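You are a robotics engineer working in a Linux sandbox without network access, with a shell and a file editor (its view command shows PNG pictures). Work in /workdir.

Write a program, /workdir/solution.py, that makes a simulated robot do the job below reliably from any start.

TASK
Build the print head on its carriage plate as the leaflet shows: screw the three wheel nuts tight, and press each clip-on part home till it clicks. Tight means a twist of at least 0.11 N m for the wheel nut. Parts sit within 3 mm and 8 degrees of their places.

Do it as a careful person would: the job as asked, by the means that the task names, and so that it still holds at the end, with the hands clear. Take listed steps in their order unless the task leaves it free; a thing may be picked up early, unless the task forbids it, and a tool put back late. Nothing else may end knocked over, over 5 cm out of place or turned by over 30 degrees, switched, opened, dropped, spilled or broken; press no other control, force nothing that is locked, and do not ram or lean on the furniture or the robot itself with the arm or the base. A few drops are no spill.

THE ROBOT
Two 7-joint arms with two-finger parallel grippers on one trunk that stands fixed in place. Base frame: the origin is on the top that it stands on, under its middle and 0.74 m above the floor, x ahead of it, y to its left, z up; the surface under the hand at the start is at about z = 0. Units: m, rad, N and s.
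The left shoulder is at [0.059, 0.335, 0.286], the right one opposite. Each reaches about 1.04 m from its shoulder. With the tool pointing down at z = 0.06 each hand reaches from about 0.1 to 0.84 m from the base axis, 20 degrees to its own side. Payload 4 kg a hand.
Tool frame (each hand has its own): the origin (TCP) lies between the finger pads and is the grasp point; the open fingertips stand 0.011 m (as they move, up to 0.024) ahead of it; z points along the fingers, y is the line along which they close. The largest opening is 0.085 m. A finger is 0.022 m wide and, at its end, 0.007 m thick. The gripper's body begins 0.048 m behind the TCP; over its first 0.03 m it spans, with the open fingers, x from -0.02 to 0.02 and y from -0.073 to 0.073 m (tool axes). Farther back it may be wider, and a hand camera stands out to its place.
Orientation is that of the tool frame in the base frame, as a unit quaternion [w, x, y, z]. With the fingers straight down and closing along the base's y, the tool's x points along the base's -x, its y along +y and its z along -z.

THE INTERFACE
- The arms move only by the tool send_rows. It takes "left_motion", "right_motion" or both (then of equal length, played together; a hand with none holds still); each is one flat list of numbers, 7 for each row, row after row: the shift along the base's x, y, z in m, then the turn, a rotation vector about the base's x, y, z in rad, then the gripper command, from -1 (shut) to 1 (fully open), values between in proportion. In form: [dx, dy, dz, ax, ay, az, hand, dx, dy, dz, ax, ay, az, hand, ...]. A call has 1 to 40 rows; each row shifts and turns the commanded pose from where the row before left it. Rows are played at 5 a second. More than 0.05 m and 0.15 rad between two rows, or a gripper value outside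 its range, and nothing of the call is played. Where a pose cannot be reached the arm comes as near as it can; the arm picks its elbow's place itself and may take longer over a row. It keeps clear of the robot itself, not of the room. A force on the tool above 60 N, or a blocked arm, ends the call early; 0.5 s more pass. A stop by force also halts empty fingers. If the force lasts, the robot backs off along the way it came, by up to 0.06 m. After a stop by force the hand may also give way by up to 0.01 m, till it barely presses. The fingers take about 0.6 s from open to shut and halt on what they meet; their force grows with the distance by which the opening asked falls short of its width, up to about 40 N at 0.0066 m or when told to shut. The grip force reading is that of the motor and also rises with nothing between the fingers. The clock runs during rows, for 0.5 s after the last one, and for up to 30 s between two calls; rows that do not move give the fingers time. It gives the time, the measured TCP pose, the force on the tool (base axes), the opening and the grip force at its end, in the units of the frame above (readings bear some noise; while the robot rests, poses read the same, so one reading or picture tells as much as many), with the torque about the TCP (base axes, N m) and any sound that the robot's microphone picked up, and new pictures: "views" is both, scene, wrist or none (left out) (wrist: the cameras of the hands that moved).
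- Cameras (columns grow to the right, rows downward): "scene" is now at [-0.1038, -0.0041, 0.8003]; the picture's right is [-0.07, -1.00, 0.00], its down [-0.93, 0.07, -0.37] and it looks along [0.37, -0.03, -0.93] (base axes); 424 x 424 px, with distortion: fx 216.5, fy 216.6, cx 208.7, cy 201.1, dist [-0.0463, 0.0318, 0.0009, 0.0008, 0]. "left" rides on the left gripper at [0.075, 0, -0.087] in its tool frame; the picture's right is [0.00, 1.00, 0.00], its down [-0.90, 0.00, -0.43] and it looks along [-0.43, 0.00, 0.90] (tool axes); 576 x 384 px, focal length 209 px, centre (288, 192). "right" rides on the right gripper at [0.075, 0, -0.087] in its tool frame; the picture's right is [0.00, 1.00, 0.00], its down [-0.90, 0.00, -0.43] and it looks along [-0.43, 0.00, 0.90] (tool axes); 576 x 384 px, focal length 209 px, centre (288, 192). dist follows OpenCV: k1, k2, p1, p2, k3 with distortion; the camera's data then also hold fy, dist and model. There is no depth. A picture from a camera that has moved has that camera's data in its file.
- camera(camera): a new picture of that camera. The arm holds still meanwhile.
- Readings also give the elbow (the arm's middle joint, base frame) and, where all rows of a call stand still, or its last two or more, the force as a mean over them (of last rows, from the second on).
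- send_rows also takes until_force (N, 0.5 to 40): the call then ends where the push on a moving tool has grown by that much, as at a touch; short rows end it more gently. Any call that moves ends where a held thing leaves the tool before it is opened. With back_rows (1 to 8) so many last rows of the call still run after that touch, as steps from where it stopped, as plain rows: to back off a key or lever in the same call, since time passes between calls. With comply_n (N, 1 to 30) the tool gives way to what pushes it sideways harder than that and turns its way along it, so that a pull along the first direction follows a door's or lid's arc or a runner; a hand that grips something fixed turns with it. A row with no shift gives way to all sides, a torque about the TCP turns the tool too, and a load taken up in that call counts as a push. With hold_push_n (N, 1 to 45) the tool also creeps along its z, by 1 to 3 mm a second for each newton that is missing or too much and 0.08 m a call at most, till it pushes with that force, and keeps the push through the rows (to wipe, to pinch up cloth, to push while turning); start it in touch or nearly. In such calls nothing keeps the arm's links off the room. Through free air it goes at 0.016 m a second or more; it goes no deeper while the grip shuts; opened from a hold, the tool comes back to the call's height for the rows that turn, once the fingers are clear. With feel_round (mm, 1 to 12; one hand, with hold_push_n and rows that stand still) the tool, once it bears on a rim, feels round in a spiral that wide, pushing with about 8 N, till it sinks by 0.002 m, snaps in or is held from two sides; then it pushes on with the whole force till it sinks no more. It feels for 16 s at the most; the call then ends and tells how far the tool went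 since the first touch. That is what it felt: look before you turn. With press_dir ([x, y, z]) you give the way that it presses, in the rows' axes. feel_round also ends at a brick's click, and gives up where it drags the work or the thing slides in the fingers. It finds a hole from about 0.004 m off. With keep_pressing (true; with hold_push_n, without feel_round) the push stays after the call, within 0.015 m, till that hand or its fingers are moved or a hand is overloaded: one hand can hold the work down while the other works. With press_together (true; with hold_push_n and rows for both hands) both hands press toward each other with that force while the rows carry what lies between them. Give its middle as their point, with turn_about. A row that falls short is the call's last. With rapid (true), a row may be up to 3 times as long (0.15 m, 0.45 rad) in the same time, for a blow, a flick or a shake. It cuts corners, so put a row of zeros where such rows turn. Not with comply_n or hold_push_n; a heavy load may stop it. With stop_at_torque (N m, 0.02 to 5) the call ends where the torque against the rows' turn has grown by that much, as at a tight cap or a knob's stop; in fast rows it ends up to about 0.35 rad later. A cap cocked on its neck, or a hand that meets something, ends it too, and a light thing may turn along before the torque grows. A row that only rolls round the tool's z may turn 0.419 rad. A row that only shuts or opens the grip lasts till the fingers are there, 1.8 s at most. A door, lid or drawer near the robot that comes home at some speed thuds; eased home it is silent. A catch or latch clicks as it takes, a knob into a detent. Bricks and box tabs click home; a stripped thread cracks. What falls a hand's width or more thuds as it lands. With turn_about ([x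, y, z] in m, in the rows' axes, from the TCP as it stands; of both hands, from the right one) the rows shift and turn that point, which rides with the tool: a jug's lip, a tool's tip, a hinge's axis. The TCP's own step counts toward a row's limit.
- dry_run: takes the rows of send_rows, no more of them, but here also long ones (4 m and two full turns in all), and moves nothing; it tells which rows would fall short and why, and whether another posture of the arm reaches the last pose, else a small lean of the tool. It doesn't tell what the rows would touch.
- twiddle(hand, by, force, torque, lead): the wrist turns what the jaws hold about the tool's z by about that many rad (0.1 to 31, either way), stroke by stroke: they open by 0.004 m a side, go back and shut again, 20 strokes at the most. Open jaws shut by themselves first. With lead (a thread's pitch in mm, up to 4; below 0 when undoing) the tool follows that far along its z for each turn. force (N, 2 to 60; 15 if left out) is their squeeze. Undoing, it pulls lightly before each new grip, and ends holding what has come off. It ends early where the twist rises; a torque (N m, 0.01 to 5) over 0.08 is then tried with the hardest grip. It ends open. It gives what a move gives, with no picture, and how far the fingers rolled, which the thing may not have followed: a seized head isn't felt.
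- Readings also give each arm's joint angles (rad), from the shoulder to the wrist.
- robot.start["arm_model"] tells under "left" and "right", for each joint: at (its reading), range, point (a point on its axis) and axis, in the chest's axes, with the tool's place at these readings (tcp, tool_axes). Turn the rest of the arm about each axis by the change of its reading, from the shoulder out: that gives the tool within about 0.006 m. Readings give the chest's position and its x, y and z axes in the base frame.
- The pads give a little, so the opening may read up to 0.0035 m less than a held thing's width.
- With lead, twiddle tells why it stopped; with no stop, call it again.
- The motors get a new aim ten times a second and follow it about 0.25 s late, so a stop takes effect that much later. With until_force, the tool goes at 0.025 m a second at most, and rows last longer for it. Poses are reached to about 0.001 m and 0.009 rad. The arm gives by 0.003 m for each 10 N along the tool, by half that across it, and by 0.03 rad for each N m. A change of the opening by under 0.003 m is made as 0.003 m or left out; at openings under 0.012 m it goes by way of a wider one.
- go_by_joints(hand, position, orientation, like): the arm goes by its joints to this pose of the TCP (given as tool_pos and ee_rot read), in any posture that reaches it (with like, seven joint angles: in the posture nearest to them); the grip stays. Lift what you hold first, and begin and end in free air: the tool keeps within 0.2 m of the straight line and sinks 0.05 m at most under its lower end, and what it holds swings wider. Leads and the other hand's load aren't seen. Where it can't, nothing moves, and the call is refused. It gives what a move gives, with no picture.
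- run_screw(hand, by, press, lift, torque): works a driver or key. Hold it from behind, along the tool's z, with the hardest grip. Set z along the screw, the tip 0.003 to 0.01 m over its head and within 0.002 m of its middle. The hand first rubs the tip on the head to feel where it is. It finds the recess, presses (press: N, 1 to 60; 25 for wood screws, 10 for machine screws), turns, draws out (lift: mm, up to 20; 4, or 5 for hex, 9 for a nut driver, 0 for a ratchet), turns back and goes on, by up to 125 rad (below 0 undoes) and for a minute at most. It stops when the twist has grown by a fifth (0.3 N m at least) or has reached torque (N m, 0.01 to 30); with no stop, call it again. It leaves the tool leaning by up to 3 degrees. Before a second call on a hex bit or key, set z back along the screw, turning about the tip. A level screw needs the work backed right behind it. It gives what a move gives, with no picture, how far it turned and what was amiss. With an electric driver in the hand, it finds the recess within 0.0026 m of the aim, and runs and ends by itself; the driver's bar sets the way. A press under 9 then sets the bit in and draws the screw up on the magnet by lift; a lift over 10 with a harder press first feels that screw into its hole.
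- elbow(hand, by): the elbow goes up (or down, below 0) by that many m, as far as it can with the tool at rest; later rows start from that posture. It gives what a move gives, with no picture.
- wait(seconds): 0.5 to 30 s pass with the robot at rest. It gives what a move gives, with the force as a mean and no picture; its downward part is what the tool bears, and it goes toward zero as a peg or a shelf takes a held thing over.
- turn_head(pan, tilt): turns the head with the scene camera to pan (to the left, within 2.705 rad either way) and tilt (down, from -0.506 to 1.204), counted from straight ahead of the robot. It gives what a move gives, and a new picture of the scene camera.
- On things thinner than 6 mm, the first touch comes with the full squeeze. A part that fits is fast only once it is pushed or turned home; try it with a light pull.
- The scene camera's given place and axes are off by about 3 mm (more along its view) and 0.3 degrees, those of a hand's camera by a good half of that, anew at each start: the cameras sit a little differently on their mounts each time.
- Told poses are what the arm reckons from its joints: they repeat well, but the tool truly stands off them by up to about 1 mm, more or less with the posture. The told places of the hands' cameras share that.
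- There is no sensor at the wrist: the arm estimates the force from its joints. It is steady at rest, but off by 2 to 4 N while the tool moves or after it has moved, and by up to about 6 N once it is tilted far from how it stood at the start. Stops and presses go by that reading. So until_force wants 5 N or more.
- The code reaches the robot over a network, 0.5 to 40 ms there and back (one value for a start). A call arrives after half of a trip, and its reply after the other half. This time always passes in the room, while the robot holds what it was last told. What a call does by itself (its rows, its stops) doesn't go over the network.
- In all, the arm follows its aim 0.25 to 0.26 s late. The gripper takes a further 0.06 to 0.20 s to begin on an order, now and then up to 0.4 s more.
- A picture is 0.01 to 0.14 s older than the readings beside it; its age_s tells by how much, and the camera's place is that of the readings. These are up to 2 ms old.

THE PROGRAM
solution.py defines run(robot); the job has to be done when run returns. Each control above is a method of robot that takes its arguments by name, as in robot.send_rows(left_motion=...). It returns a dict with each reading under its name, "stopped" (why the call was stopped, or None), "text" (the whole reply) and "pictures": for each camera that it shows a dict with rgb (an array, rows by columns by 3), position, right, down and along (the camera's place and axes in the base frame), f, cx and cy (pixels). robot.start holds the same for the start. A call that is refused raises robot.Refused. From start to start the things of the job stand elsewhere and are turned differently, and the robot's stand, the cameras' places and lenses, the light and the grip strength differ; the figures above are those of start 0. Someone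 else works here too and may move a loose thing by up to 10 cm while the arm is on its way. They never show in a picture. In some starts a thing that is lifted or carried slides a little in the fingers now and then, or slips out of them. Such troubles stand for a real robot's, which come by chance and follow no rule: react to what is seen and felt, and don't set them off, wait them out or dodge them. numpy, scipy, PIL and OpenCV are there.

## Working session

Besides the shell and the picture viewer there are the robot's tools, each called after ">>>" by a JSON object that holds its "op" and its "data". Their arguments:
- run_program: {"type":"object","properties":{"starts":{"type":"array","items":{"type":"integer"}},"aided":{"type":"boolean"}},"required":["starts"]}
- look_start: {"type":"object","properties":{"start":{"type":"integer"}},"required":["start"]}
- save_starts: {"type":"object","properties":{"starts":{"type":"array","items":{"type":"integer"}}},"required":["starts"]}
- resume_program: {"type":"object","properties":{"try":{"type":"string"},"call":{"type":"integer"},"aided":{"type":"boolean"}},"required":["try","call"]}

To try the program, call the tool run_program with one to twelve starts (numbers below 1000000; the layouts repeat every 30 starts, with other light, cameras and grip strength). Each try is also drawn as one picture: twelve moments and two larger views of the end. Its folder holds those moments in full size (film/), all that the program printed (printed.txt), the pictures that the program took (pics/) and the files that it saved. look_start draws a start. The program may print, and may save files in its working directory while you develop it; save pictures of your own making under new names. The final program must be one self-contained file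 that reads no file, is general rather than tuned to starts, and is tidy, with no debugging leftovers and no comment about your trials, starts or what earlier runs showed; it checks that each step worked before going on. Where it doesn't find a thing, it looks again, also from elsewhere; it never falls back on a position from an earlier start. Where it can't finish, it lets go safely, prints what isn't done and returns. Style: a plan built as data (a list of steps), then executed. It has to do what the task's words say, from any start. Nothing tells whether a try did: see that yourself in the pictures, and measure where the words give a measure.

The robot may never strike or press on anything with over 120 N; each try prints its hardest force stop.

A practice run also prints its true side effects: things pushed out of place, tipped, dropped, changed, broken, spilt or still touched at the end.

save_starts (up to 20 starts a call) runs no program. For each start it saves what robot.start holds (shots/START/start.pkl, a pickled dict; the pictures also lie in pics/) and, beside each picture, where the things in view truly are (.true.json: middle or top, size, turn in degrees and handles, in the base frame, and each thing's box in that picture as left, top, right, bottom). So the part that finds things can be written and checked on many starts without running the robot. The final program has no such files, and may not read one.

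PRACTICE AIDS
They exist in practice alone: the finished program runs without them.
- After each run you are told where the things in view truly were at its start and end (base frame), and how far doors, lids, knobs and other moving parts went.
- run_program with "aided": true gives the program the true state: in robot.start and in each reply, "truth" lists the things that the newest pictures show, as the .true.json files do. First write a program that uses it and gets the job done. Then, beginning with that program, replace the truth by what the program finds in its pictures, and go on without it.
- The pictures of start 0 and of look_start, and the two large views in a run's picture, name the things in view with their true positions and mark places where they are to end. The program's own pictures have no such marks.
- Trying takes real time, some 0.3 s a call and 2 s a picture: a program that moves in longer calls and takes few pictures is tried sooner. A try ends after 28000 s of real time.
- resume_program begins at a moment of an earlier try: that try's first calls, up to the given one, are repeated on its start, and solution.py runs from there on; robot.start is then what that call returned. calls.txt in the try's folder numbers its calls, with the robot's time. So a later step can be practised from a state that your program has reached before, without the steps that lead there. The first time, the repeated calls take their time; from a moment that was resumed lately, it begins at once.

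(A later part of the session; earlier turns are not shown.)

View /workdir/v2.png

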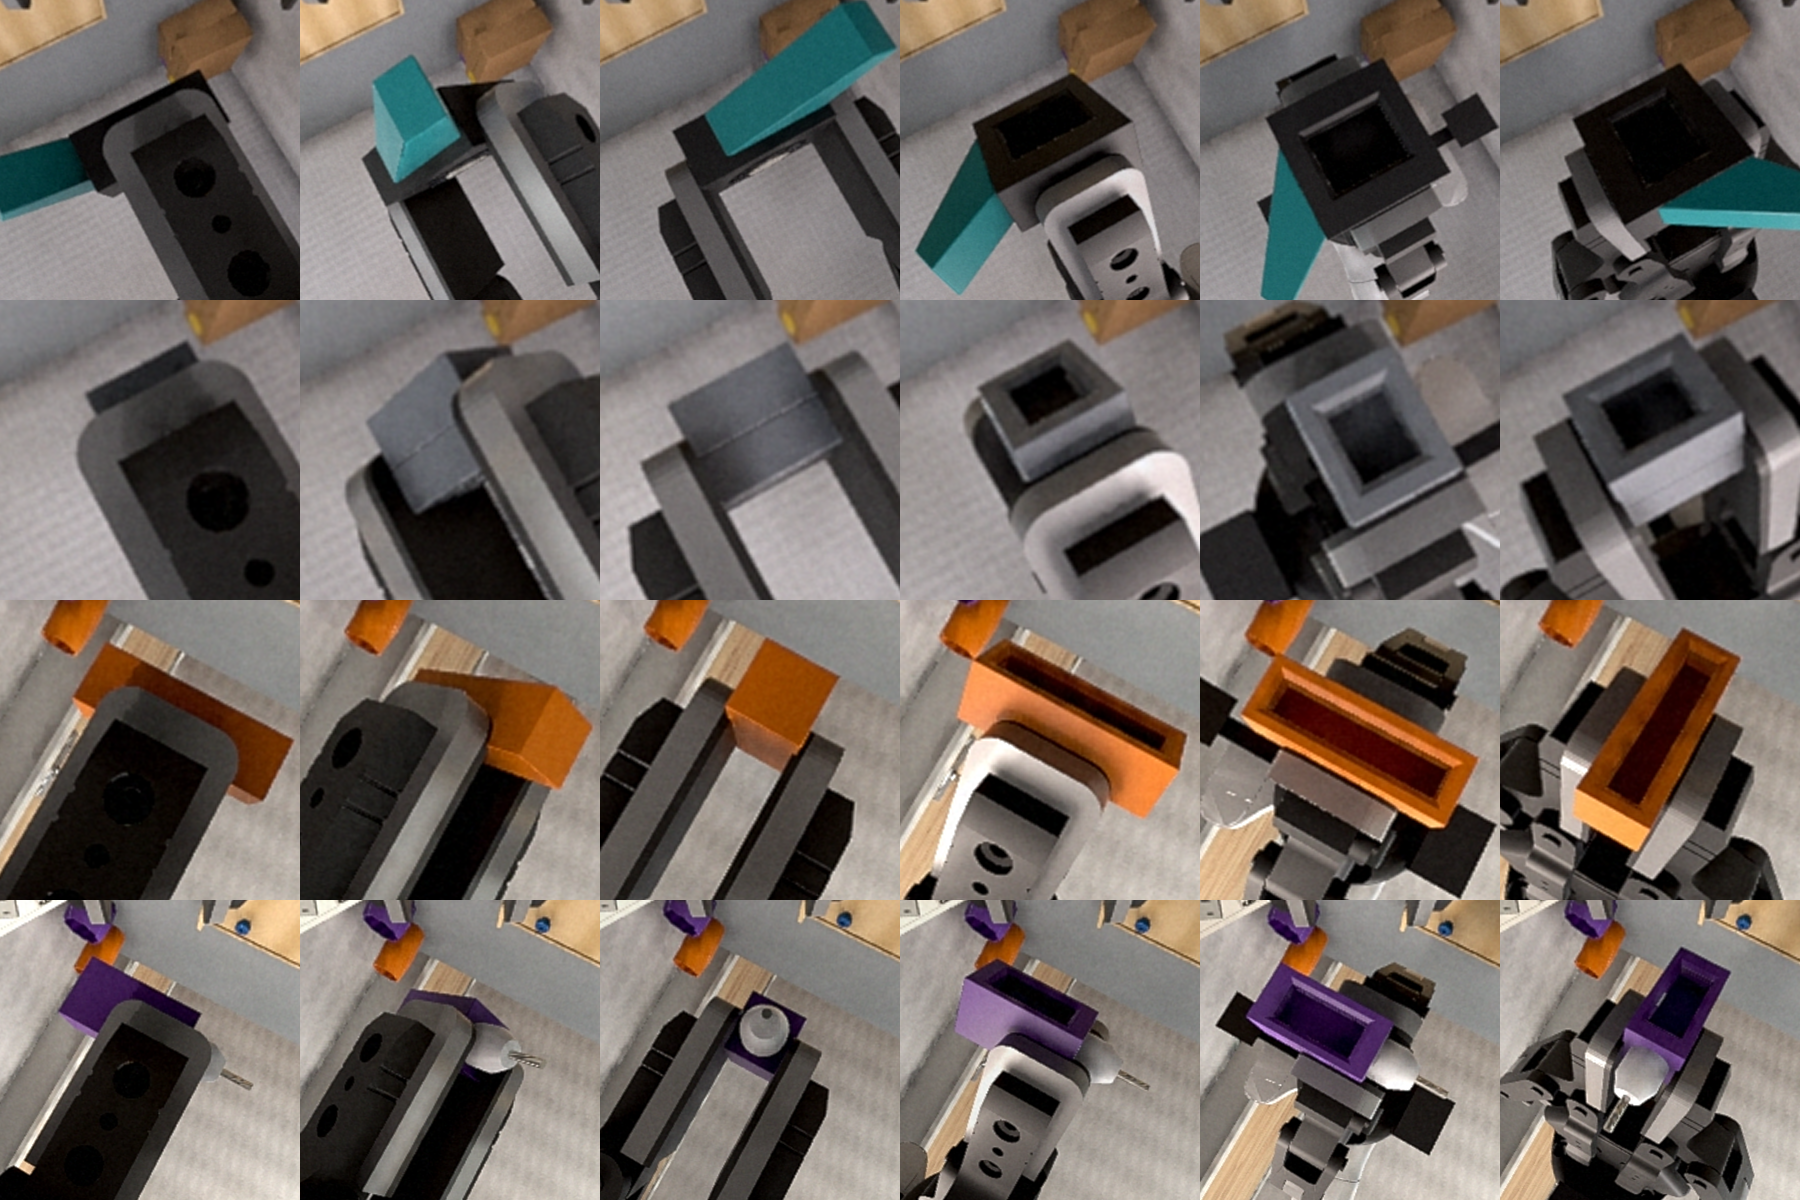

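```bash
cd /workdir && ls && ls dev src runs && wc -l src/* dev/*.py
```

```text
dev
geo.py
pics
row0a.png
row0b.png
row1a.png
row1b.png
row2a.png
row2b.png
runs
shots
solution.py
src
start0
tab.py
v.png
v2.png
v3.png
v4.png
dev:
base.py
crop.py
dimfit.py
e1.py
e2.py
e3.py
fitparts.py
fitplate.py
leafplane.py
mosaic.py
mounts22.pkl
ortho.py
partdefs.py
show.py
vis0.py

runs:
002_start1
004_start0
005_start0
006_start22
007_start22

src:
a_geom.py
  182 src/a_geom.py
   95 dev/base.py
   16 dev/crop.py
   42 dev/dimfit.py
   18 dev/e1.py
   31 dev/e2.py
   45 dev/e3.py
   49 dev/fitparts.py
   19 dev/fitplate.py
   16 dev/leafplane.py
   16 dev/mosaic.py
   12 dev/ortho.py
   43 dev/partdefs.py
   15 dev/show.py
   60 dev/vis0.py
  659 total
```

```bash
cd /workdir && cat src/a_geom.py && cat dev/partdefs.py
```

```text
"""Builds the print head on its carriage plate, in the order of the leaflet.

Lengths of shapes are given in mm, everything else in m and rad. A part's own frame is the one it has
on the finished plate: x to the right, y towards the wheels, z up, the origin under its middle.
"""
from collections import namedtuple
from dataclasses import dataclass, field

import cv2
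import numpy as np
from scipy.spatial import ConvexHull
from scipy.spatial.transform import Rotation

MM = 0.001
UP = np.array([0.0, 0.0, 1.0])


# ---------------------------------------------------------------- poses (4 x 4 matrices)

def turn(vector):
    return Rotation.from_rotvec(vector).as_matrix()


def turn_of(matrix):
    return Rotation.from_matrix(matrix[:3, :3]).as_rotvec()


def pose(place=(0, 0, 0), rotation=np.eye(3)):
    result = np.eye(4)
    result[:3, :3], result[:3, 3] = rotation, place
    return result


def spin(x=0.0, y=0.0, z=0.0):
    return pose(rotation=turn([x, y, z]))


def shift(x=0.0, y=0.0, z=0.0):
    return pose((x, y, z))


def inverse(frame):
    return pose(-frame[:3, :3].T @ frame[:3, 3], frame[:3, :3].T)


def apply(frame, points):
    return np.asarray(points) @ frame[:3, :3].T + frame[:3, 3]


def twisted(frame, twist):
    """The frame after a small shift and turn, both in its own axes."""
    return frame @ pose(twist[:3], turn(twist[3:]))


def twist_between(first, second):
    step = inverse(first) @ second
    return np.r_[step[:3, 3], turn_of(step)]


def norm(vector):
    return np.linalg.norm(vector, axis=-1)


def unit(vector):
    return vector / (norm(vector)[..., None] + 1e-12)


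def wrap(angle):
    return (angle + np.pi) % (2 * np.pi) - np.pi


# ---------------------------------------------------------------- shapes made of convex pieces

Piece = namedtuple("Piece", "corners paint")
Mark = namedtuple("Mark", "line normal")


def box(x0, x1, y0, y1, z0, z1, paint):
    return Piece(MM * np.array([(x, y, z) for x in (x0, x1) for y in (y0, y1) for z in (z0, z1)]), paint)


def prism(outline, z0, z1, paint):
    return Piece(MM * np.array([(x, y, z) for x, y in outline for z in (z0, z1)]), paint)


def circle(radius, z, at=(0, 0)):
    angles = np.linspace(0, 2 * np.pi, 25)
    return np.c_[at[0] + 1.005 * radius * np.cos(angles), at[1] + 1.005 * radius * np.sin(angles), np.full(25, z)]


def lathe(profile, paint, at=(0, 0)):
    """A round piece about z, from (radius, z) pairs."""
    return Piece(MM * np.vstack([circle(radius, z, at)[:-1] for radius, z in profile]), paint)


def lathe_y(profile, height, paint):
    """A round piece about a line along y, from (radius, y) pairs."""
    return Piece(lathe(profile, paint).corners[:, [0, 2, 1]] + MM * height * UP, paint)


def ring(radius, z, facing=1, at=(0, 0)):
    return Mark(MM * circle(radius, z, at), facing * UP)


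def frame_mark(x, y, z, facing=1):
    return Mark(MM * np.array([(-x, -y, z), (x, -y, z), (x, y, z), (-x, y, z), (-x, -y, z)]), facing * UP)


class Solid:
    """Convex pieces that can hide things and be bumped into."""

    def __init__(self, pieces):
        self.pieces = pieces
        self.hulls = [ConvexHull(piece.corners) for piece in pieces]
        faces = [hull.equations[np.unique(hull.equations.round(5) + 0.0, axis=0, return_index=True)[1]]
                 for hull in self.hulls]
        self.planes = np.vstack(faces)
        self.firsts = np.cumsum([0] + [len(face) for face in faces[:-1]])
        self.corners = np.vstack([piece.corners for piece in pieces])
        self.middle = (self.corners.min(0) + self.corners.max(0)) / 2
        self.radius = norm(self.corners - self.middle).max()

    def gaps(self, points):
        """Distance of each point from each piece, below zero inside it."""
        return np.maximum.reduceat(points @ self.planes[:, :3].T + self.planes[:, 3], self.firsts, axis=1)

    def hides(self, points, eye, grown=-0.12 * MM):
        """Which points have a piece between them and the eye."""
        height = points @ self.planes[:, :3].T + self.planes[:, 3] - grown
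        slope = (eye - points) @ self.planes[:, :3].T
        crossing = -height / np.where(np.abs(slope) < 1e-12, 1e-12, slope)
        enter = np.maximum.reduceat(np.where(slope <= -1e-12, crossing, 0), self.firsts, axis=1)
        leave = np.minimum.reduceat(np.where(slope > -1e-12, crossing, 1), self.firsts, axis=1)
        return (np.maximum(enter, 0) < np.minimum(leave, 1)).any(1)


class Shape(Solid):
    """A solid with sample points on its edges and faces, to lay over pictures."""

    def __init__(self, pieces, marks=(), spacing=1.3 * MM):
        super().__init__(pieces)
        self.paints = np.array([piece.paint for piece in pieces])
        edges = [edge for index in range(len(pieces)) for edge in self._edges_of(index)]
        edges += [(a, b, mark.normal, mark.normal, -1) for mark in marks for a, b in zip(mark.line, mark.line[1:])]
        rows = []
        for a, b, left, right, index in edges:
            count = max(1, round(norm(b - a) / spacing))
            rows += [np.r_[a + (b - a) * (k + 0.5) / count, unit(b - a), left, right, index, norm(b - a) / count]
                     for k in range(count)]
        rows = np.array(rows)
        owner = rows[:, 12].astype(int)
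        alike = (self.paints[None] == self.paints[owner][:, None]) & (np.arange(len(pieces)) != owner[:, None])
        buried = (self.gaps(rows[:, :3]) < np.where(alike, 0.05 * MM, -0.1 * MM)).any(1) & (owner >= 0)
        rows, self.owner = rows[~buried], owner[~buried]
        self.points, self.along, self.left, self.right = (rows[:, k:k + 3] for k in (0, 3, 6, 9))
        self.length = rows[:, 13]
        self.rounded = ((self.left * self.right).sum(1) > 0.94) & (self.owner >= 0)
        self.skin, self.skin_normal, self.skin_owner = self._skin(1.7 * spacing)

    def _edges_of(self, index):
        hull = self.hulls[index]
        for face, (corners, neighbours) in enumerate(zip(hull.simplices, hull.neighbors)):
            for opposite, other in enumerate(neighbours):
                left, right = hull.equations[face, :3], hull.equations[other, :3]
                if other > face and left @ right < 0.9995:
                    a, b = hull.points[np.delete(corners, opposite)]
                    yield a, b, left, right, index

    def _skin(self, spacing):
        """Points spread evenly over the outer faces, with their normals and pieces."""
        triangles = np.vstack([hull.points[hull.simplices] for hull in self.hulls])
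        normals = np.vstack([hull.equations[:, :3] for hull in self.hulls])
        owners = np.concatenate([np.full(len(hull.simplices), k) for k, hull in enumerate(self.hulls)])
        sides = triangles[:, 1:] - triangles[:, :1]
        total = np.cumsum(norm(np.cross(sides[:, 0], sides[:, 1])) / 2)
        chosen = np.searchsorted(total, np.arange(spacing ** 2 / 2, total[-1], spacing ** 2))
        weights = np.arange(len(chosen))[:, None] * np.array([0.75488, 0.56984]) % 1
        weights = np.where(weights.sum(1, keepdims=True) > 1, 1 - weights, weights)
        points = triangles[chosen, 0] + np.einsum("nk,nkd->nd", weights, sides[chosen])
        outside = self.gaps(points + 0.1 * MM * normals[chosen]).min(1) > 0
        return points[outside], normals[chosen][outside], owners[chosen][outside]

def O(D): return type('o',(),D)
def saddle(D):
    g=O(D); P=[box(-g.w,g.w,g.y0,g.y1,0,g.h,'green'),box(-g.W,g.W,g.y0,g.yb,0,g.hb,'green'),box(-g.W,g.W,g.ye,g.y1,0,g.he,'green')]
    for s in(1,-1):
        P+=[box(s*g.ri,s*g.ro,g.r0,g.r1,g.h-1,g.rh,'green'),box(s*g.pi,s*g.po,g.p0,g.p1,g.h-1,g.ph,'green')]
    return P,[frame_mark(g.kx,g.ky,0,-1)]
def shroud(D):
    g=O(D); return [box(-g.w,-g.wi,-g.l,g.l,0,g.zd,'white'),box(g.wi,g.w,-g.l,g.l,0,g.zd,'white'),box(-g.w,g.w,-g.l,g.l,g.zd,g.h,'white')],[frame_mark(g.k,g.k,g.h),ring(g.r,g.zr),ring(g.r,g.zd,-1)]
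def hotend(D):
    g=O(D); return [lathe_y([(g.rf,g.f0),(g.rf,g.f1)],11,'metal'),lathe_y([(g.rc,g.f1),(g.rc,g.c1)],11,'metal'),lathe_y([(g.rn,g.c1),(g.rn,g.n1)],11,'metal'),lathe_y([(g.rc,g.n1),(g.rc,g.t1)],11,'metal'),
        box(-g.bw,g.bw,g.b0,g.b1,g.bz0,g.bz1,'red'),lathe_y([(g.rz,g.b0),(g.rz,g.z1),(0.7,g.z0)],11,'brass')],[]
def fan(D):
    g=O(D); return [box(-g.w,g.w,-g.w,g.w,0,g.h,'black')],[ring(g.r,g.zl)]
def guard(D):
    g=O(D); return [box(-g.w,g.w,-g.w,g.w,0,g.h,'yellow')],[ring(g.r1,g.h),ring(g.r2,g.h)]
def blower(D):
    g=O(D); return [box(-g.w,g.w,g.y0,g.y1,0,g.h,'black'),prism([(g.ax,g.y0),(g.bx,g.y0),(g.cx,g.cy),(g.dx,g.dy)],g.dz0,g.dz1,'teal')],[ring(g.r,g.h,1,(g.lx,g.ly)),frame_mark(g.kx,g.ky,0,-1)]
def belt(D):
    g=O(D); return [box(-g.w,g.w,-g.l,g.l,0,g.hs,'grey'),box(-g.w,g.w,-g.l,-g.s,g.hs,g.h,'grey'),box(-g.w,g.w,g.s,g.l,g.hs,g.h,'grey')],[frame_mark(g.kx,g.ky,0,-1)]
def clamp(D):
    g=O(D); return [box(-g.w,g.w,-g.l,g.l,0,g.h,'orange')],[frame_mark(g.kx,g.ky,0,-1)]
def probe(D):
    g=O(D); return [box(-g.w,g.w,g.y0,g.y1,0,g.h,'purple'),lathe_y([(g.r0,g.y0),(g.r0,g.ym),(g.r1,g.y2)],g.za,'white'),lathe_y([(g.rp,g.y2),(g.rp,g.y3)],g.za,'metal')],[frame_mark(g.kx,g.ky,0,-1)]
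def spacer(D):
    g=O(D); return [lathe([(g.r,0),(g.r,g.h)],'red')],[ring(g.ri,g.h),ring(g.rb,0,-1)]
def wheel(D):
    g=O(D); return [lathe([(g.r0,0),(g.r,g.c),(g.r,g.h-g.c),(g.r0,g.h)],'black')],[ring(g.rm,g.h),ring(g.ri,g.h),ring(g.rm,0,-1),ring(g.rb,0,-1)]
def nut(D):
    g=O(D); return [lathe([(g.r,g.c),(g.r,g.h)],'blue'),lathe([(g.rc,0),(g.rc,g.c)],'blue')],[ring(g.ri,g.h),ring(g.rb,0,-1)]
INIT=dict(
saddle=dict(w=13.4,W=18,y0=-30,y1=27,h=8,yb=-26,hb=8,ye=12,he=8,ri=11.3,ro=13.4,r0=-12,r1=11,rh=13,pi=8.5,po=14.5,p0=17,p1=23,ph=31,kx=6.5,ky=15.5),
shroud=dict(w=18,wi=14.5,l=18,zd=32,h=38,k=16,r=13,zr=35.5),
hotend=dict(rf=11,f0=-12,f1=14,rc=8,c1=19,rn=6,n1=25,t1=29,bw=8,b0=-26.5,b1=-15,bz0=3,bz1=19,rz=3.5,z1=-28.5,z0=-31),
fan=dict(w=15,h=10,r=6,zl=10),guard=dict(w=18,h=9,r1=12,r2=8),
blower=dict(w=15,y0=-15,y1=15,h=13,ax=-12,bx=8,cx=-18,cy=-32,dx=-24,dy=-30,dz0=0,dz1=9,r=5.5,lx=0,ly=0,kx=8.5,ky=10.5),
belt=dict(w=9,l=7.5,hs=9,h=15,s=1.2,kx=6.5,ky=5.5),clamp=dict(w=17,l=5.6,h=11,kx=15.5,ky=4.2),
probe=dict(w=7,y0=-14,y1=14,h=15,r0=5.5,ym=-19,r1=3.5,y2=-24,za=7.5,rp=1,y3=-32,kx=5.5,ky=10.5),
spacer=dict(r=6,h=10,ri=2.8,rb=3.6),wheel=dict(r=12,r0=9.5,c=2.5,h=10,rm=8,ri=2.8,rb=3.6),nut=dict(r=10.3,c=6,h=14,rc=6,ri=2.6,rb=3.5))
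INIT['saddle'].update(w=13.5,W=18,y0=-30,y1=27,h=7,yb=-25.2,hb=7,ye=12.2,he=7,ri=10,ro=13.5,r0=-11.4,r1=10.4,rh=12,pi=6.7,po=13.7,p0=17,p1=22,ph=31.5)
INIT['shroud'].update(wi=14,zd=31.5,h=37.5)
INIT['blower'].update(ax=-13.5,bx=8,cx=-18.2,cy=-32,dx=-23.8,dy=-29.2,dz1=9.6,r=5.7)
INIT['probe'].update(r0=5,ym=-19.6,r1=3.2,y2=-23.6,za=8,rp=0.7)
INIT['fan'].update(r=6.5)
```

```bash
cd /workdir && cat dev/vis0.py && cat dev/base.py && cat dev/e3.py
```

```text
exec(open('/workdir/src/a_geom.py').read())
import pickle
MOUNT=pose((0.075,0,-0.087),np.array([[0,1,0],[-0.9026,0,-0.4305],[-0.4305,0,0.9026]]).T)
def fingertip(w): return np.sqrt(0.05715**2-(w/2-0.0049)**2)-0.032
def gripper(w):
    t=fingertip(w)/MM; h=w/2/MM
    P=[box(-40,40,-45,45,-140,-55,'g')]
    for s in(1,-1):
        P+=[box(-11,11,s*h,s*(h+7),t-38,t,'g'),box(-8,8,s*(h+7),s*(h+14),t-40,t-6,'g'),
            Piece(MM*np.array([(x,s*y,z) for x in(-20,20) for y,z in((h,t-40),(h+30,t-42),(h+30,t-52),(62,-65),(5,-60))]),'g')]
    return Solid(P)
class View:
    def __init__(s,d,hand,mount=None):
        s.cam0=pose(d['position'],Rotation.from_matrix(np.array([d['right'],d['down'],d['along']]).T).as_matrix())
        s.f=d['f']; s.c=np.array([d['cx'],d['cy']])-0.5; s.rgb=d['rgb']; s.img=cv2.GaussianBlur(d['rgb'].astype('f4'),(0,0),0.6)
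        s.tool=s.cam0@inverse(MOUNT); s.tool[:3,3]=d['read'][hand+'_tool_pos']; s.grip=gripper(d['read'][hand+'_grip_width']); s.mount=MOUNT if mount is None else mount; s.d=d
        s.extra=np.eye(4)
    @property
    def cam(s): return s.tool@s.mount@s.extra
    def proj(s,X):
        Y=apply(inverse(s.cam),X); return Y[...,:2]/Y[...,2:]*s.f+s.c
    def samp(s,uv,img=None):
        uv=uv.astype('f4'); return cv2.remap(s.img if img is None else img,uv[...,0],uv[...,1],cv2.INTER_LINEAR,borderMode=cv2.BORDER_REPLICATE)
def visible(v,sh,T,occ=()):
    eye=apply(inverse(T),v.cam[:3,3]); to=unit(eye-sh.points)
    a,b=(sh.left*to).sum(1),(sh.right*to).sum(1)
    idx=np.flatnonzero(np.where(sh.rounded,(a>0)!=(b>0),np.maximum(a,b)>0.05))
    X=apply(T,sh.points[idx]); uv=v.proj(X); ok=(uv>4).all(1)&(uv<[571,379]).all(1)&(apply(inverse(v.cam),X)[:,2]>0.02)
    idx=idx[ok]; idx=idx[~sh.hides(sh.points[idx],eye)]
    for so,To in [(v.grip,v.tool)]+list(occ):
        M=inverse(To); idx=idx[~so.hides(apply(M@T,sh.points[idx]),apply(M,v.cam[:3,3]),0.0008)]
    return idx
def measure(v,sh,T,rng,occ=()):
    idx=visible(v,sh,T,occ); X=apply(T,sh.points[idx]); uv=v.proj(X)
    t=unit(v.proj(X+1e-4*sh.along[idx]@T[:3,:3].T)-uv); n=t[:,::-1]*[1,-1]
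    s=np.arange(-rng-1,rng+1.01,0.5)
    P=uv[:,None]+s[None,:,None]*n[:,None]
    pr=(v.samp(P)+v.samp(P+0.8*t[:,None])+v.samp(P-0.8*t[:,None]))/3
    g=norm(pr[:,2:]-pr[:,:-2]); s=s[1:-1]
    pk=(g[:,1:-1]>=g[:,:-2])&(g[:,1:-1]>g[:,2:])
    sc=np.minimum(g[:,1:-1],40+0.2*g[:,1:-1])*pk*np.exp(-0.5*(s[1:-1]/(0.8*rng))**2)
    k=sc.argmax(1)+1; r=np.arange(len(k)); a,b,c=g[r,k-1],g[r,k],g[r,k+1]
    off=s[k]+0.5*np.clip(0.5*(a-c)/np.minimum(a-2*b+c,-1e-6),-0.5,0.5)
    w=np.clip((b-5)/20,0,1)*(sc.max(1)>0)*np.minimum(sh.length[idx]/0.0013,1.5)
    to=unit(apply(inverse(T),v.cam[:3,3])-sh.points[idx]); sil=((sh.left[idx]*to).sum(1)>0)!=((sh.right[idx]*to).sum(1)>0)
    d=uv[None]-uv[:,None]; dn=np.abs((d*n[:,None]).sum(2)); dt=np.abs((d*t[:,None]).sum(2))
    room=np.where((dt<1.5)&(dn>0.5)&(np.abs(n@n.T)>0.8),dn,9).min(1) if len(idx) else 0
    w=w*np.where(sil,1,np.clip((room-2.5)/2,0,1))
    return idx,uv+off[:,None]*n,n,w
def LV(f,hand,mount=None): return View(pickle.load(open(f,'rb')),hand,mount)
def overlay(v,sh,T,r=None,n=420,occ=()):
    c=apply(T,sh.middle); r=r or sh.radius*1.15; u=v.proj(c); h=r/apply(inverse(v.cam),c)[2]*v.f*1.1
    sc=n/(2*h); A=np.array([[-sc,0,n/2+u[0]*sc],[0,-sc,n/2+u[1]*sc]])
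    im=cv2.warpAffine(v.rgb,A,(n,n),flags=cv2.INTER_CUBIC)[:,:,::-1].copy()
    for p in v.proj(apply(T,sh.points[visible(v,sh,T,occ)]))@A[:,:2].T+A[:,2]: cv2.circle(im,(int(p[0]*16),int(p[1]*16)),18,(255,0,255),-1,cv2.LINE_AA,4)
    return im
def sheet(ims,cols,out):
    ims=list(ims)
    while len(ims)%cols: ims.append(np.zeros_like(ims[0]))
    cv2.imwrite(out,np.vstack([np.hstack(ims[i:i+cols]) for i in range(0,len(ims),cols)]))
import numpy as np, cv2, pickle, time
from scipy.spatial.transform import Rotation as Rot
DOWN=np.diag([-1.,1.,-1.])
def Rz(a): return Rot.from_rotvec([0,0,a]).as_matrix()
def Ry(a): return Rot.from_rotvec([0,a,0]).as_matrix()
def Rx(a): return Rot.from_rotvec([a,0,0]).as_matrix()
def qm(q): return Rot.from_quat([q[1],q[2],q[3],q[0]]).as_matrix()
class B:
    def __init__(s,robot):
        s.r=robot; s.last=dict(robot.start); s.g={'left':1.,'right':1.}; s.n=0
    def pose(s,h): return np.array(s.last[h+'_tool_pos']),qm(s.last[h+'_ee_rot'])
    def up(s,o):
        s.last.update(o); return o
    def move(s,h,p,R=None,g=None,step=0.04,rs=0.14,hold=0,**kw):
        p0,R0=s.pose(h)
        if R is None: R=R0
        if g is not None: s.g[h]=g
        d=np.array(p)-p0; w=Rot.from_matrix(R@R0.T).as_rotvec()
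        n=max(1,int(np.ceil(np.linalg.norm(d)/step)),int(np.ceil(np.linalg.norm(w)/rs)))
        rows=[list(d/n)+list(w/n)+[s.g[h]]]*n+[[0]*6+[s.g[h]]]*hold
        while rows:
            o=s.up(s.r.send_rows(**{h+'_motion':[float(x) for r in rows[:40] for x in r]},**kw)); rows=rows[40:]
            if o['stopped']: print('stopped',o['stopped']); break
        return o
    def pic(s,c,name=None):
        o=s.up(s.r.camera(camera=c)); p=o['pictures'][c]
        d=dict(p); d['read']={k:v for k,v in s.last.items() if k not in('pictures','arm_model')}
        pickle.dump(d,open((name or f'p{s.n:03d}')+'.pkl','wb')); s.n+=1
        return p
    def az(s,h,p): return np.arctan2(p[1]-(0.335 if h=='left' else -0.335),p[0]-0.059)
    def yaw(s,h):
        R=s.pose(h)[1]; return np.arctan2(-R[0,1],R[1,1])
    def down(s,h,p,yaw,g=None,**kw):
        p0,R0=s.pose(h); sg=1 if h=='right' else -1
        d=(yaw-s.yaw(h)+np.pi)%(2*np.pi)-np.pi
        j=s.last[h+'_joint angles'][6]; da=s.az(h,p)-s.az(h,p0)
        d=min((d,d+2*np.pi,d-2*np.pi),key=lambda d:max(abs(j+sg*(d-da)),3.1)+0.01*abs(d))
        if g is not None: s.g[h]=g
        w=Rot.from_matrix(Rz(yaw)@DOWN@(Rz(d)@R0).T).as_rotvec()
        dp=np.array(p)-p0
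        n=max(1,int(np.ceil(np.linalg.norm(dp)/0.04)),int(np.ceil((abs(d)+np.linalg.norm(w))/0.14)))
        rows=[];Rp=R0
        for i in range(1,n+1):
            Rn=Rot.from_rotvec(w*i/n).as_matrix()@Rz(d*i/n)@R0
            rows.append(list(dp/n)+list(Rot.from_matrix(Rn@Rp.T).as_rotvec())+[s.g[h]]); Rp=Rn
        rows.append([0]*6+[s.g[h]])
        while rows:
            o=s.up(s.r.send_rows(**{h+'_motion':[float(x) for r in rows[:40] for x in r]},**kw)); rows=rows[40:]
            if o['stopped']: print('stopped',o['stopped']); break
        p1,R1=s.pose(h)
        e=np.linalg.norm(p1-p); er=np.linalg.norm(Rot.from_matrix(R1@(Rz(yaw)@DOWN).T).as_rotvec())
        if e>0.003 or er>0.02: print('MISS',h,np.round(p,3),round(yaw,2),round(e,4),round(er,3),s.last[h+'_joint angles'],o['text'][-300:])
        return o
    def grip(s,h,w):
        s.g[h]=float(np.clip(w/0.0425-1,-1,1))
        return s.up(s.r.send_rows(**{h+'_motion':[0]*6+[s.g[h]]}))
def quat(R):
    q=Rot.from_matrix(R).as_quat(); return [float(q[3]),float(q[0]),float(q[1]),float(q[2])]
def rv(v): return Rot.from_rotvec(v).as_matrix()
def lg(R): return Rot.from_matrix(R).as_rotvec()
class Kin:
    def __init__(s,start,h):
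        m=start['arm_model'][h]; s.h=h; o=np.array(start['chest position'])
        s.at=np.array(m['at']); s.pt=np.array(m['point'])+o; s.ax=np.array(m['axis']); s.ax/=np.linalg.norm(s.ax,axis=1)[:,None]
        s.lo,s.hi=np.array(m['range']).T; s.p=np.array(m['tcp'])+o; s.R=Rot.from_matrix(np.array(m['tool_axes']).T).as_matrix()
    def fk(s,q):
        R=np.eye(3);t=np.zeros(3);P=[];A=[]
        for i,E in enumerate(rv(s.ax*(q-s.at)[:,None])):
            P.append(R@s.pt[i]+t);A.append(R@s.ax[i]); t=t+R@(s.pt[i]-E@s.pt[i]); R=R@E
        return R@s.p+t,R@s.R,np.array(P),np.array(A)
    def ik(s,p,R):
        sg=1 if s.h=='right' else -1
        w=p-0.31*R[:,2]-s.pt[1]; az=np.arctan2(w[1],w[0]); best=None
        for j5,j6 in((0,0.8),(1.5,1.2),(-1.5,1.2)):
          for j7 in(-2,0,2):
            q=np.array([sg*az,0.6,0,1.8,j5,j6,j7])
            for it in range(40):
                p1,R1,P,A=s.fk(q); e=np.r_[p-p1,0.3*lg(R@R1.T),-0.3*q[2]]
                if np.abs(e).max()<1e-4: break
                J=np.vstack([np.cross(A,p1-P).T,0.3*A.T,0.3*np.eye(7)[2]])
                d=np.linalg.solve(J.T@J+1e-4*np.eye(7),J.T@e); q=q+d/max(1,np.abs(d).max()/0.5)
            else: continue
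            q=(q+np.pi)%(2*np.pi)-np.pi
            if (q>s.lo).all() and (q<s.hi).all() and (best is None or abs(q[4])<abs(best[4])-0.01): best=q
          if best is not None and j5==0: break
        return best
def jgo(b,h,p,R):
    if not hasattr(b,'kin'): b.kin={a:Kin(b.r.start,a) for a in('left','right')}
    q=b.kin[h].ik(np.array(p),R)
    if q is None: print('no ik',h,p); return None
    try: o=b.up(b.r.go_by_joints(hand=h,position=[float(x) for x in p],orientation=quat(R),like=[float(x) for x in q]))
    except b.r.Refused as e: print('refused',h,np.round(p,3),str(e)[:200]); return None
    if o['stopped']: print('stop',o['stopped'])
    return o
def tip(w): return 0.011+np.sqrt(0.05715**2-(w/2-0.0049)**2)-0.043
def run(robot):
    b=B(robot)
    side={'left':1,'right':-1}; other={'left':'right','right':'left'}
    park=lambda h: jgo(b,h,[0.36,0.42*side[h],0.25],Rz(np.pi)@DOWN)
    t=b.last['time_s']; o=park('left'); print(o['text']); park('right')
    # fine positioning
    o=jgo(b,'right',[0.33,0,0.12],DOWN); print(o['time_s'],o['right_tool_pos'],o['right_ee_rot'],o['right_joint angles'])
    for d in [(0,0,0),(0,0,-0.02),(0,0,0),(0.0003,0,0),(0.0003,0,0),(0.0003,0,0),(-0.0003,0,0),(-0.0003,0,0),(-0.001,0,0),(0,0.0005,0),(0,0.0005,0),(0,-0.001,0),(0,0,-0.001),(0,0,-0.01),(0,0,0.031)]:
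        o=b.up(robot.send_rows(right_motion=list(d)+[0,0,0,1])); print(d,o['time_s'],o['right_tool_pos'],o['right_ee_rot'],o['right_ft_force'])
    for w in (0.06,0.036,0.022,0.012,0.0,0.085):
        o=b.grip('right',w); print(w,o['right_grip_width'],o['right_grip_force'],o['time_s']); b.pic('right',f'fing{int(w*1000)}')
    park('right')
    jobs=[('hot end','right',0.022,90,0.007,0),('hot end saddle','right',0.03,90,0.003,0),('fan shroud','right',0.036,90,0.02,0),('hot end fan','right',0.03,90,0.003,0),('fan guard','right',0.036,90,0.003,0),
          ('part blower','right',0.03,90,0.004,0),('belt grip','right',0.018,90,0.005,0),('hot end clamp','left',0.011,0,0.004,0),('bed probe','left',0.014,90,0.005,0),('wheel spacer','right',0.012,90,0.003,0),('carriage wheel','left',0.024,90,0.002,0),('wheel nut','left',0.021,90,0.005,0)]
    T={}
    for t in robot.start['truth']: T.setdefault(t['name'],t)
    for name,h,w,dy,zt,_ in jobs:
        v=other[h]; t=T[name]; c=np.array(t['centre']); yaw=np.radians(t['yaw']+dy); key=name.split()[-1]
        az=b.az(h,c)
        if np.cos(yaw-az)>0: yaw+=np.pi
        R=Rz(yaw)@DOWN
        if name=='part blower': c=c+Rz(np.radians(t['yaw']))@[0.0045,0.0085,0]
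        b.grip(h,w+0.016)
        if not jgo(b,h,[c[0],c[1],0.13],R): continue
        b.pic(h,key+'_pre')
        tt=[x for x in b.last['truth'] if x['name']==name]
        t2=min(tt,key=lambda x:np.linalg.norm(np.array(x['centre'])-t['centre'])) if tt else t
        if np.linalg.norm(np.array(t2['centre'])-t['centre'])>0.002: print('moved',name,t2); park(h); continue
        g=np.array([c[0],c[1],t['foot_top_z'][0]+zt+tip(w)])
        b.move(h,g,R,step=0.02,hold=1); o=b.grip(h,0); print(name,np.round(g,4),o[h+'_tool_pos'],o[h+'_grip_width'],o[h+'_grip_force'],o[h+'_ft_force'])
        b.pic(h,key+'_own0')
        b.move(h,g+[0,0,0.12],R,step=0.02)
        s=side[h]; P=np.array([0.42,0,0.27])
        jgo(b,h,P+[0,0,0.02],Rz(np.pi)@DOWN); b.pic(h,key+'_own1')
        # viewer: z toward the holder's side, camera on top
        Rv=Ry(-0.5)@np.array([[0,0,1.],np.cross([0,s,0],[0,0,1.]),[0,s,0]]).T
        Pv=P-Rv@[0.062,0,-0.012]
        jgo(b,v,Pv-Rv[:,2]*0.08,Rv); b.move(v,Pv,Rv,hold=1); b.pic(v,key+'_v0')
        for k,(yw,tl) in enumerate([(np.pi+s*0.8,0),(np.pi+s*1.57,0),(np.pi,0.8),(np.pi,1.57),(np.pi+s*1.57,1.2)]):
            Rh=Rx(-s*tl)@Rz(yw)@DOWN
            b.move(v,Pv-Rv[:,2]*0.06,Rv)
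            if not jgo(b,h,P-Rh[:,2]*0.02,Rh): continue
            b.move(v,Pv,Rv,hold=1); b.pic(v,key+f'_v{k+1}')
        b.move(v,Pv-Rv[:,2]*0.1,Rv); park(v)
        jgo(b,h,g+[0,0,0.12],R); b.move(h,g+[0,0,0.001],R,step=0.02,hold=1); b.grip(h,w+0.016); b.move(h,g+[0,0,0.12],R); park(h)
```

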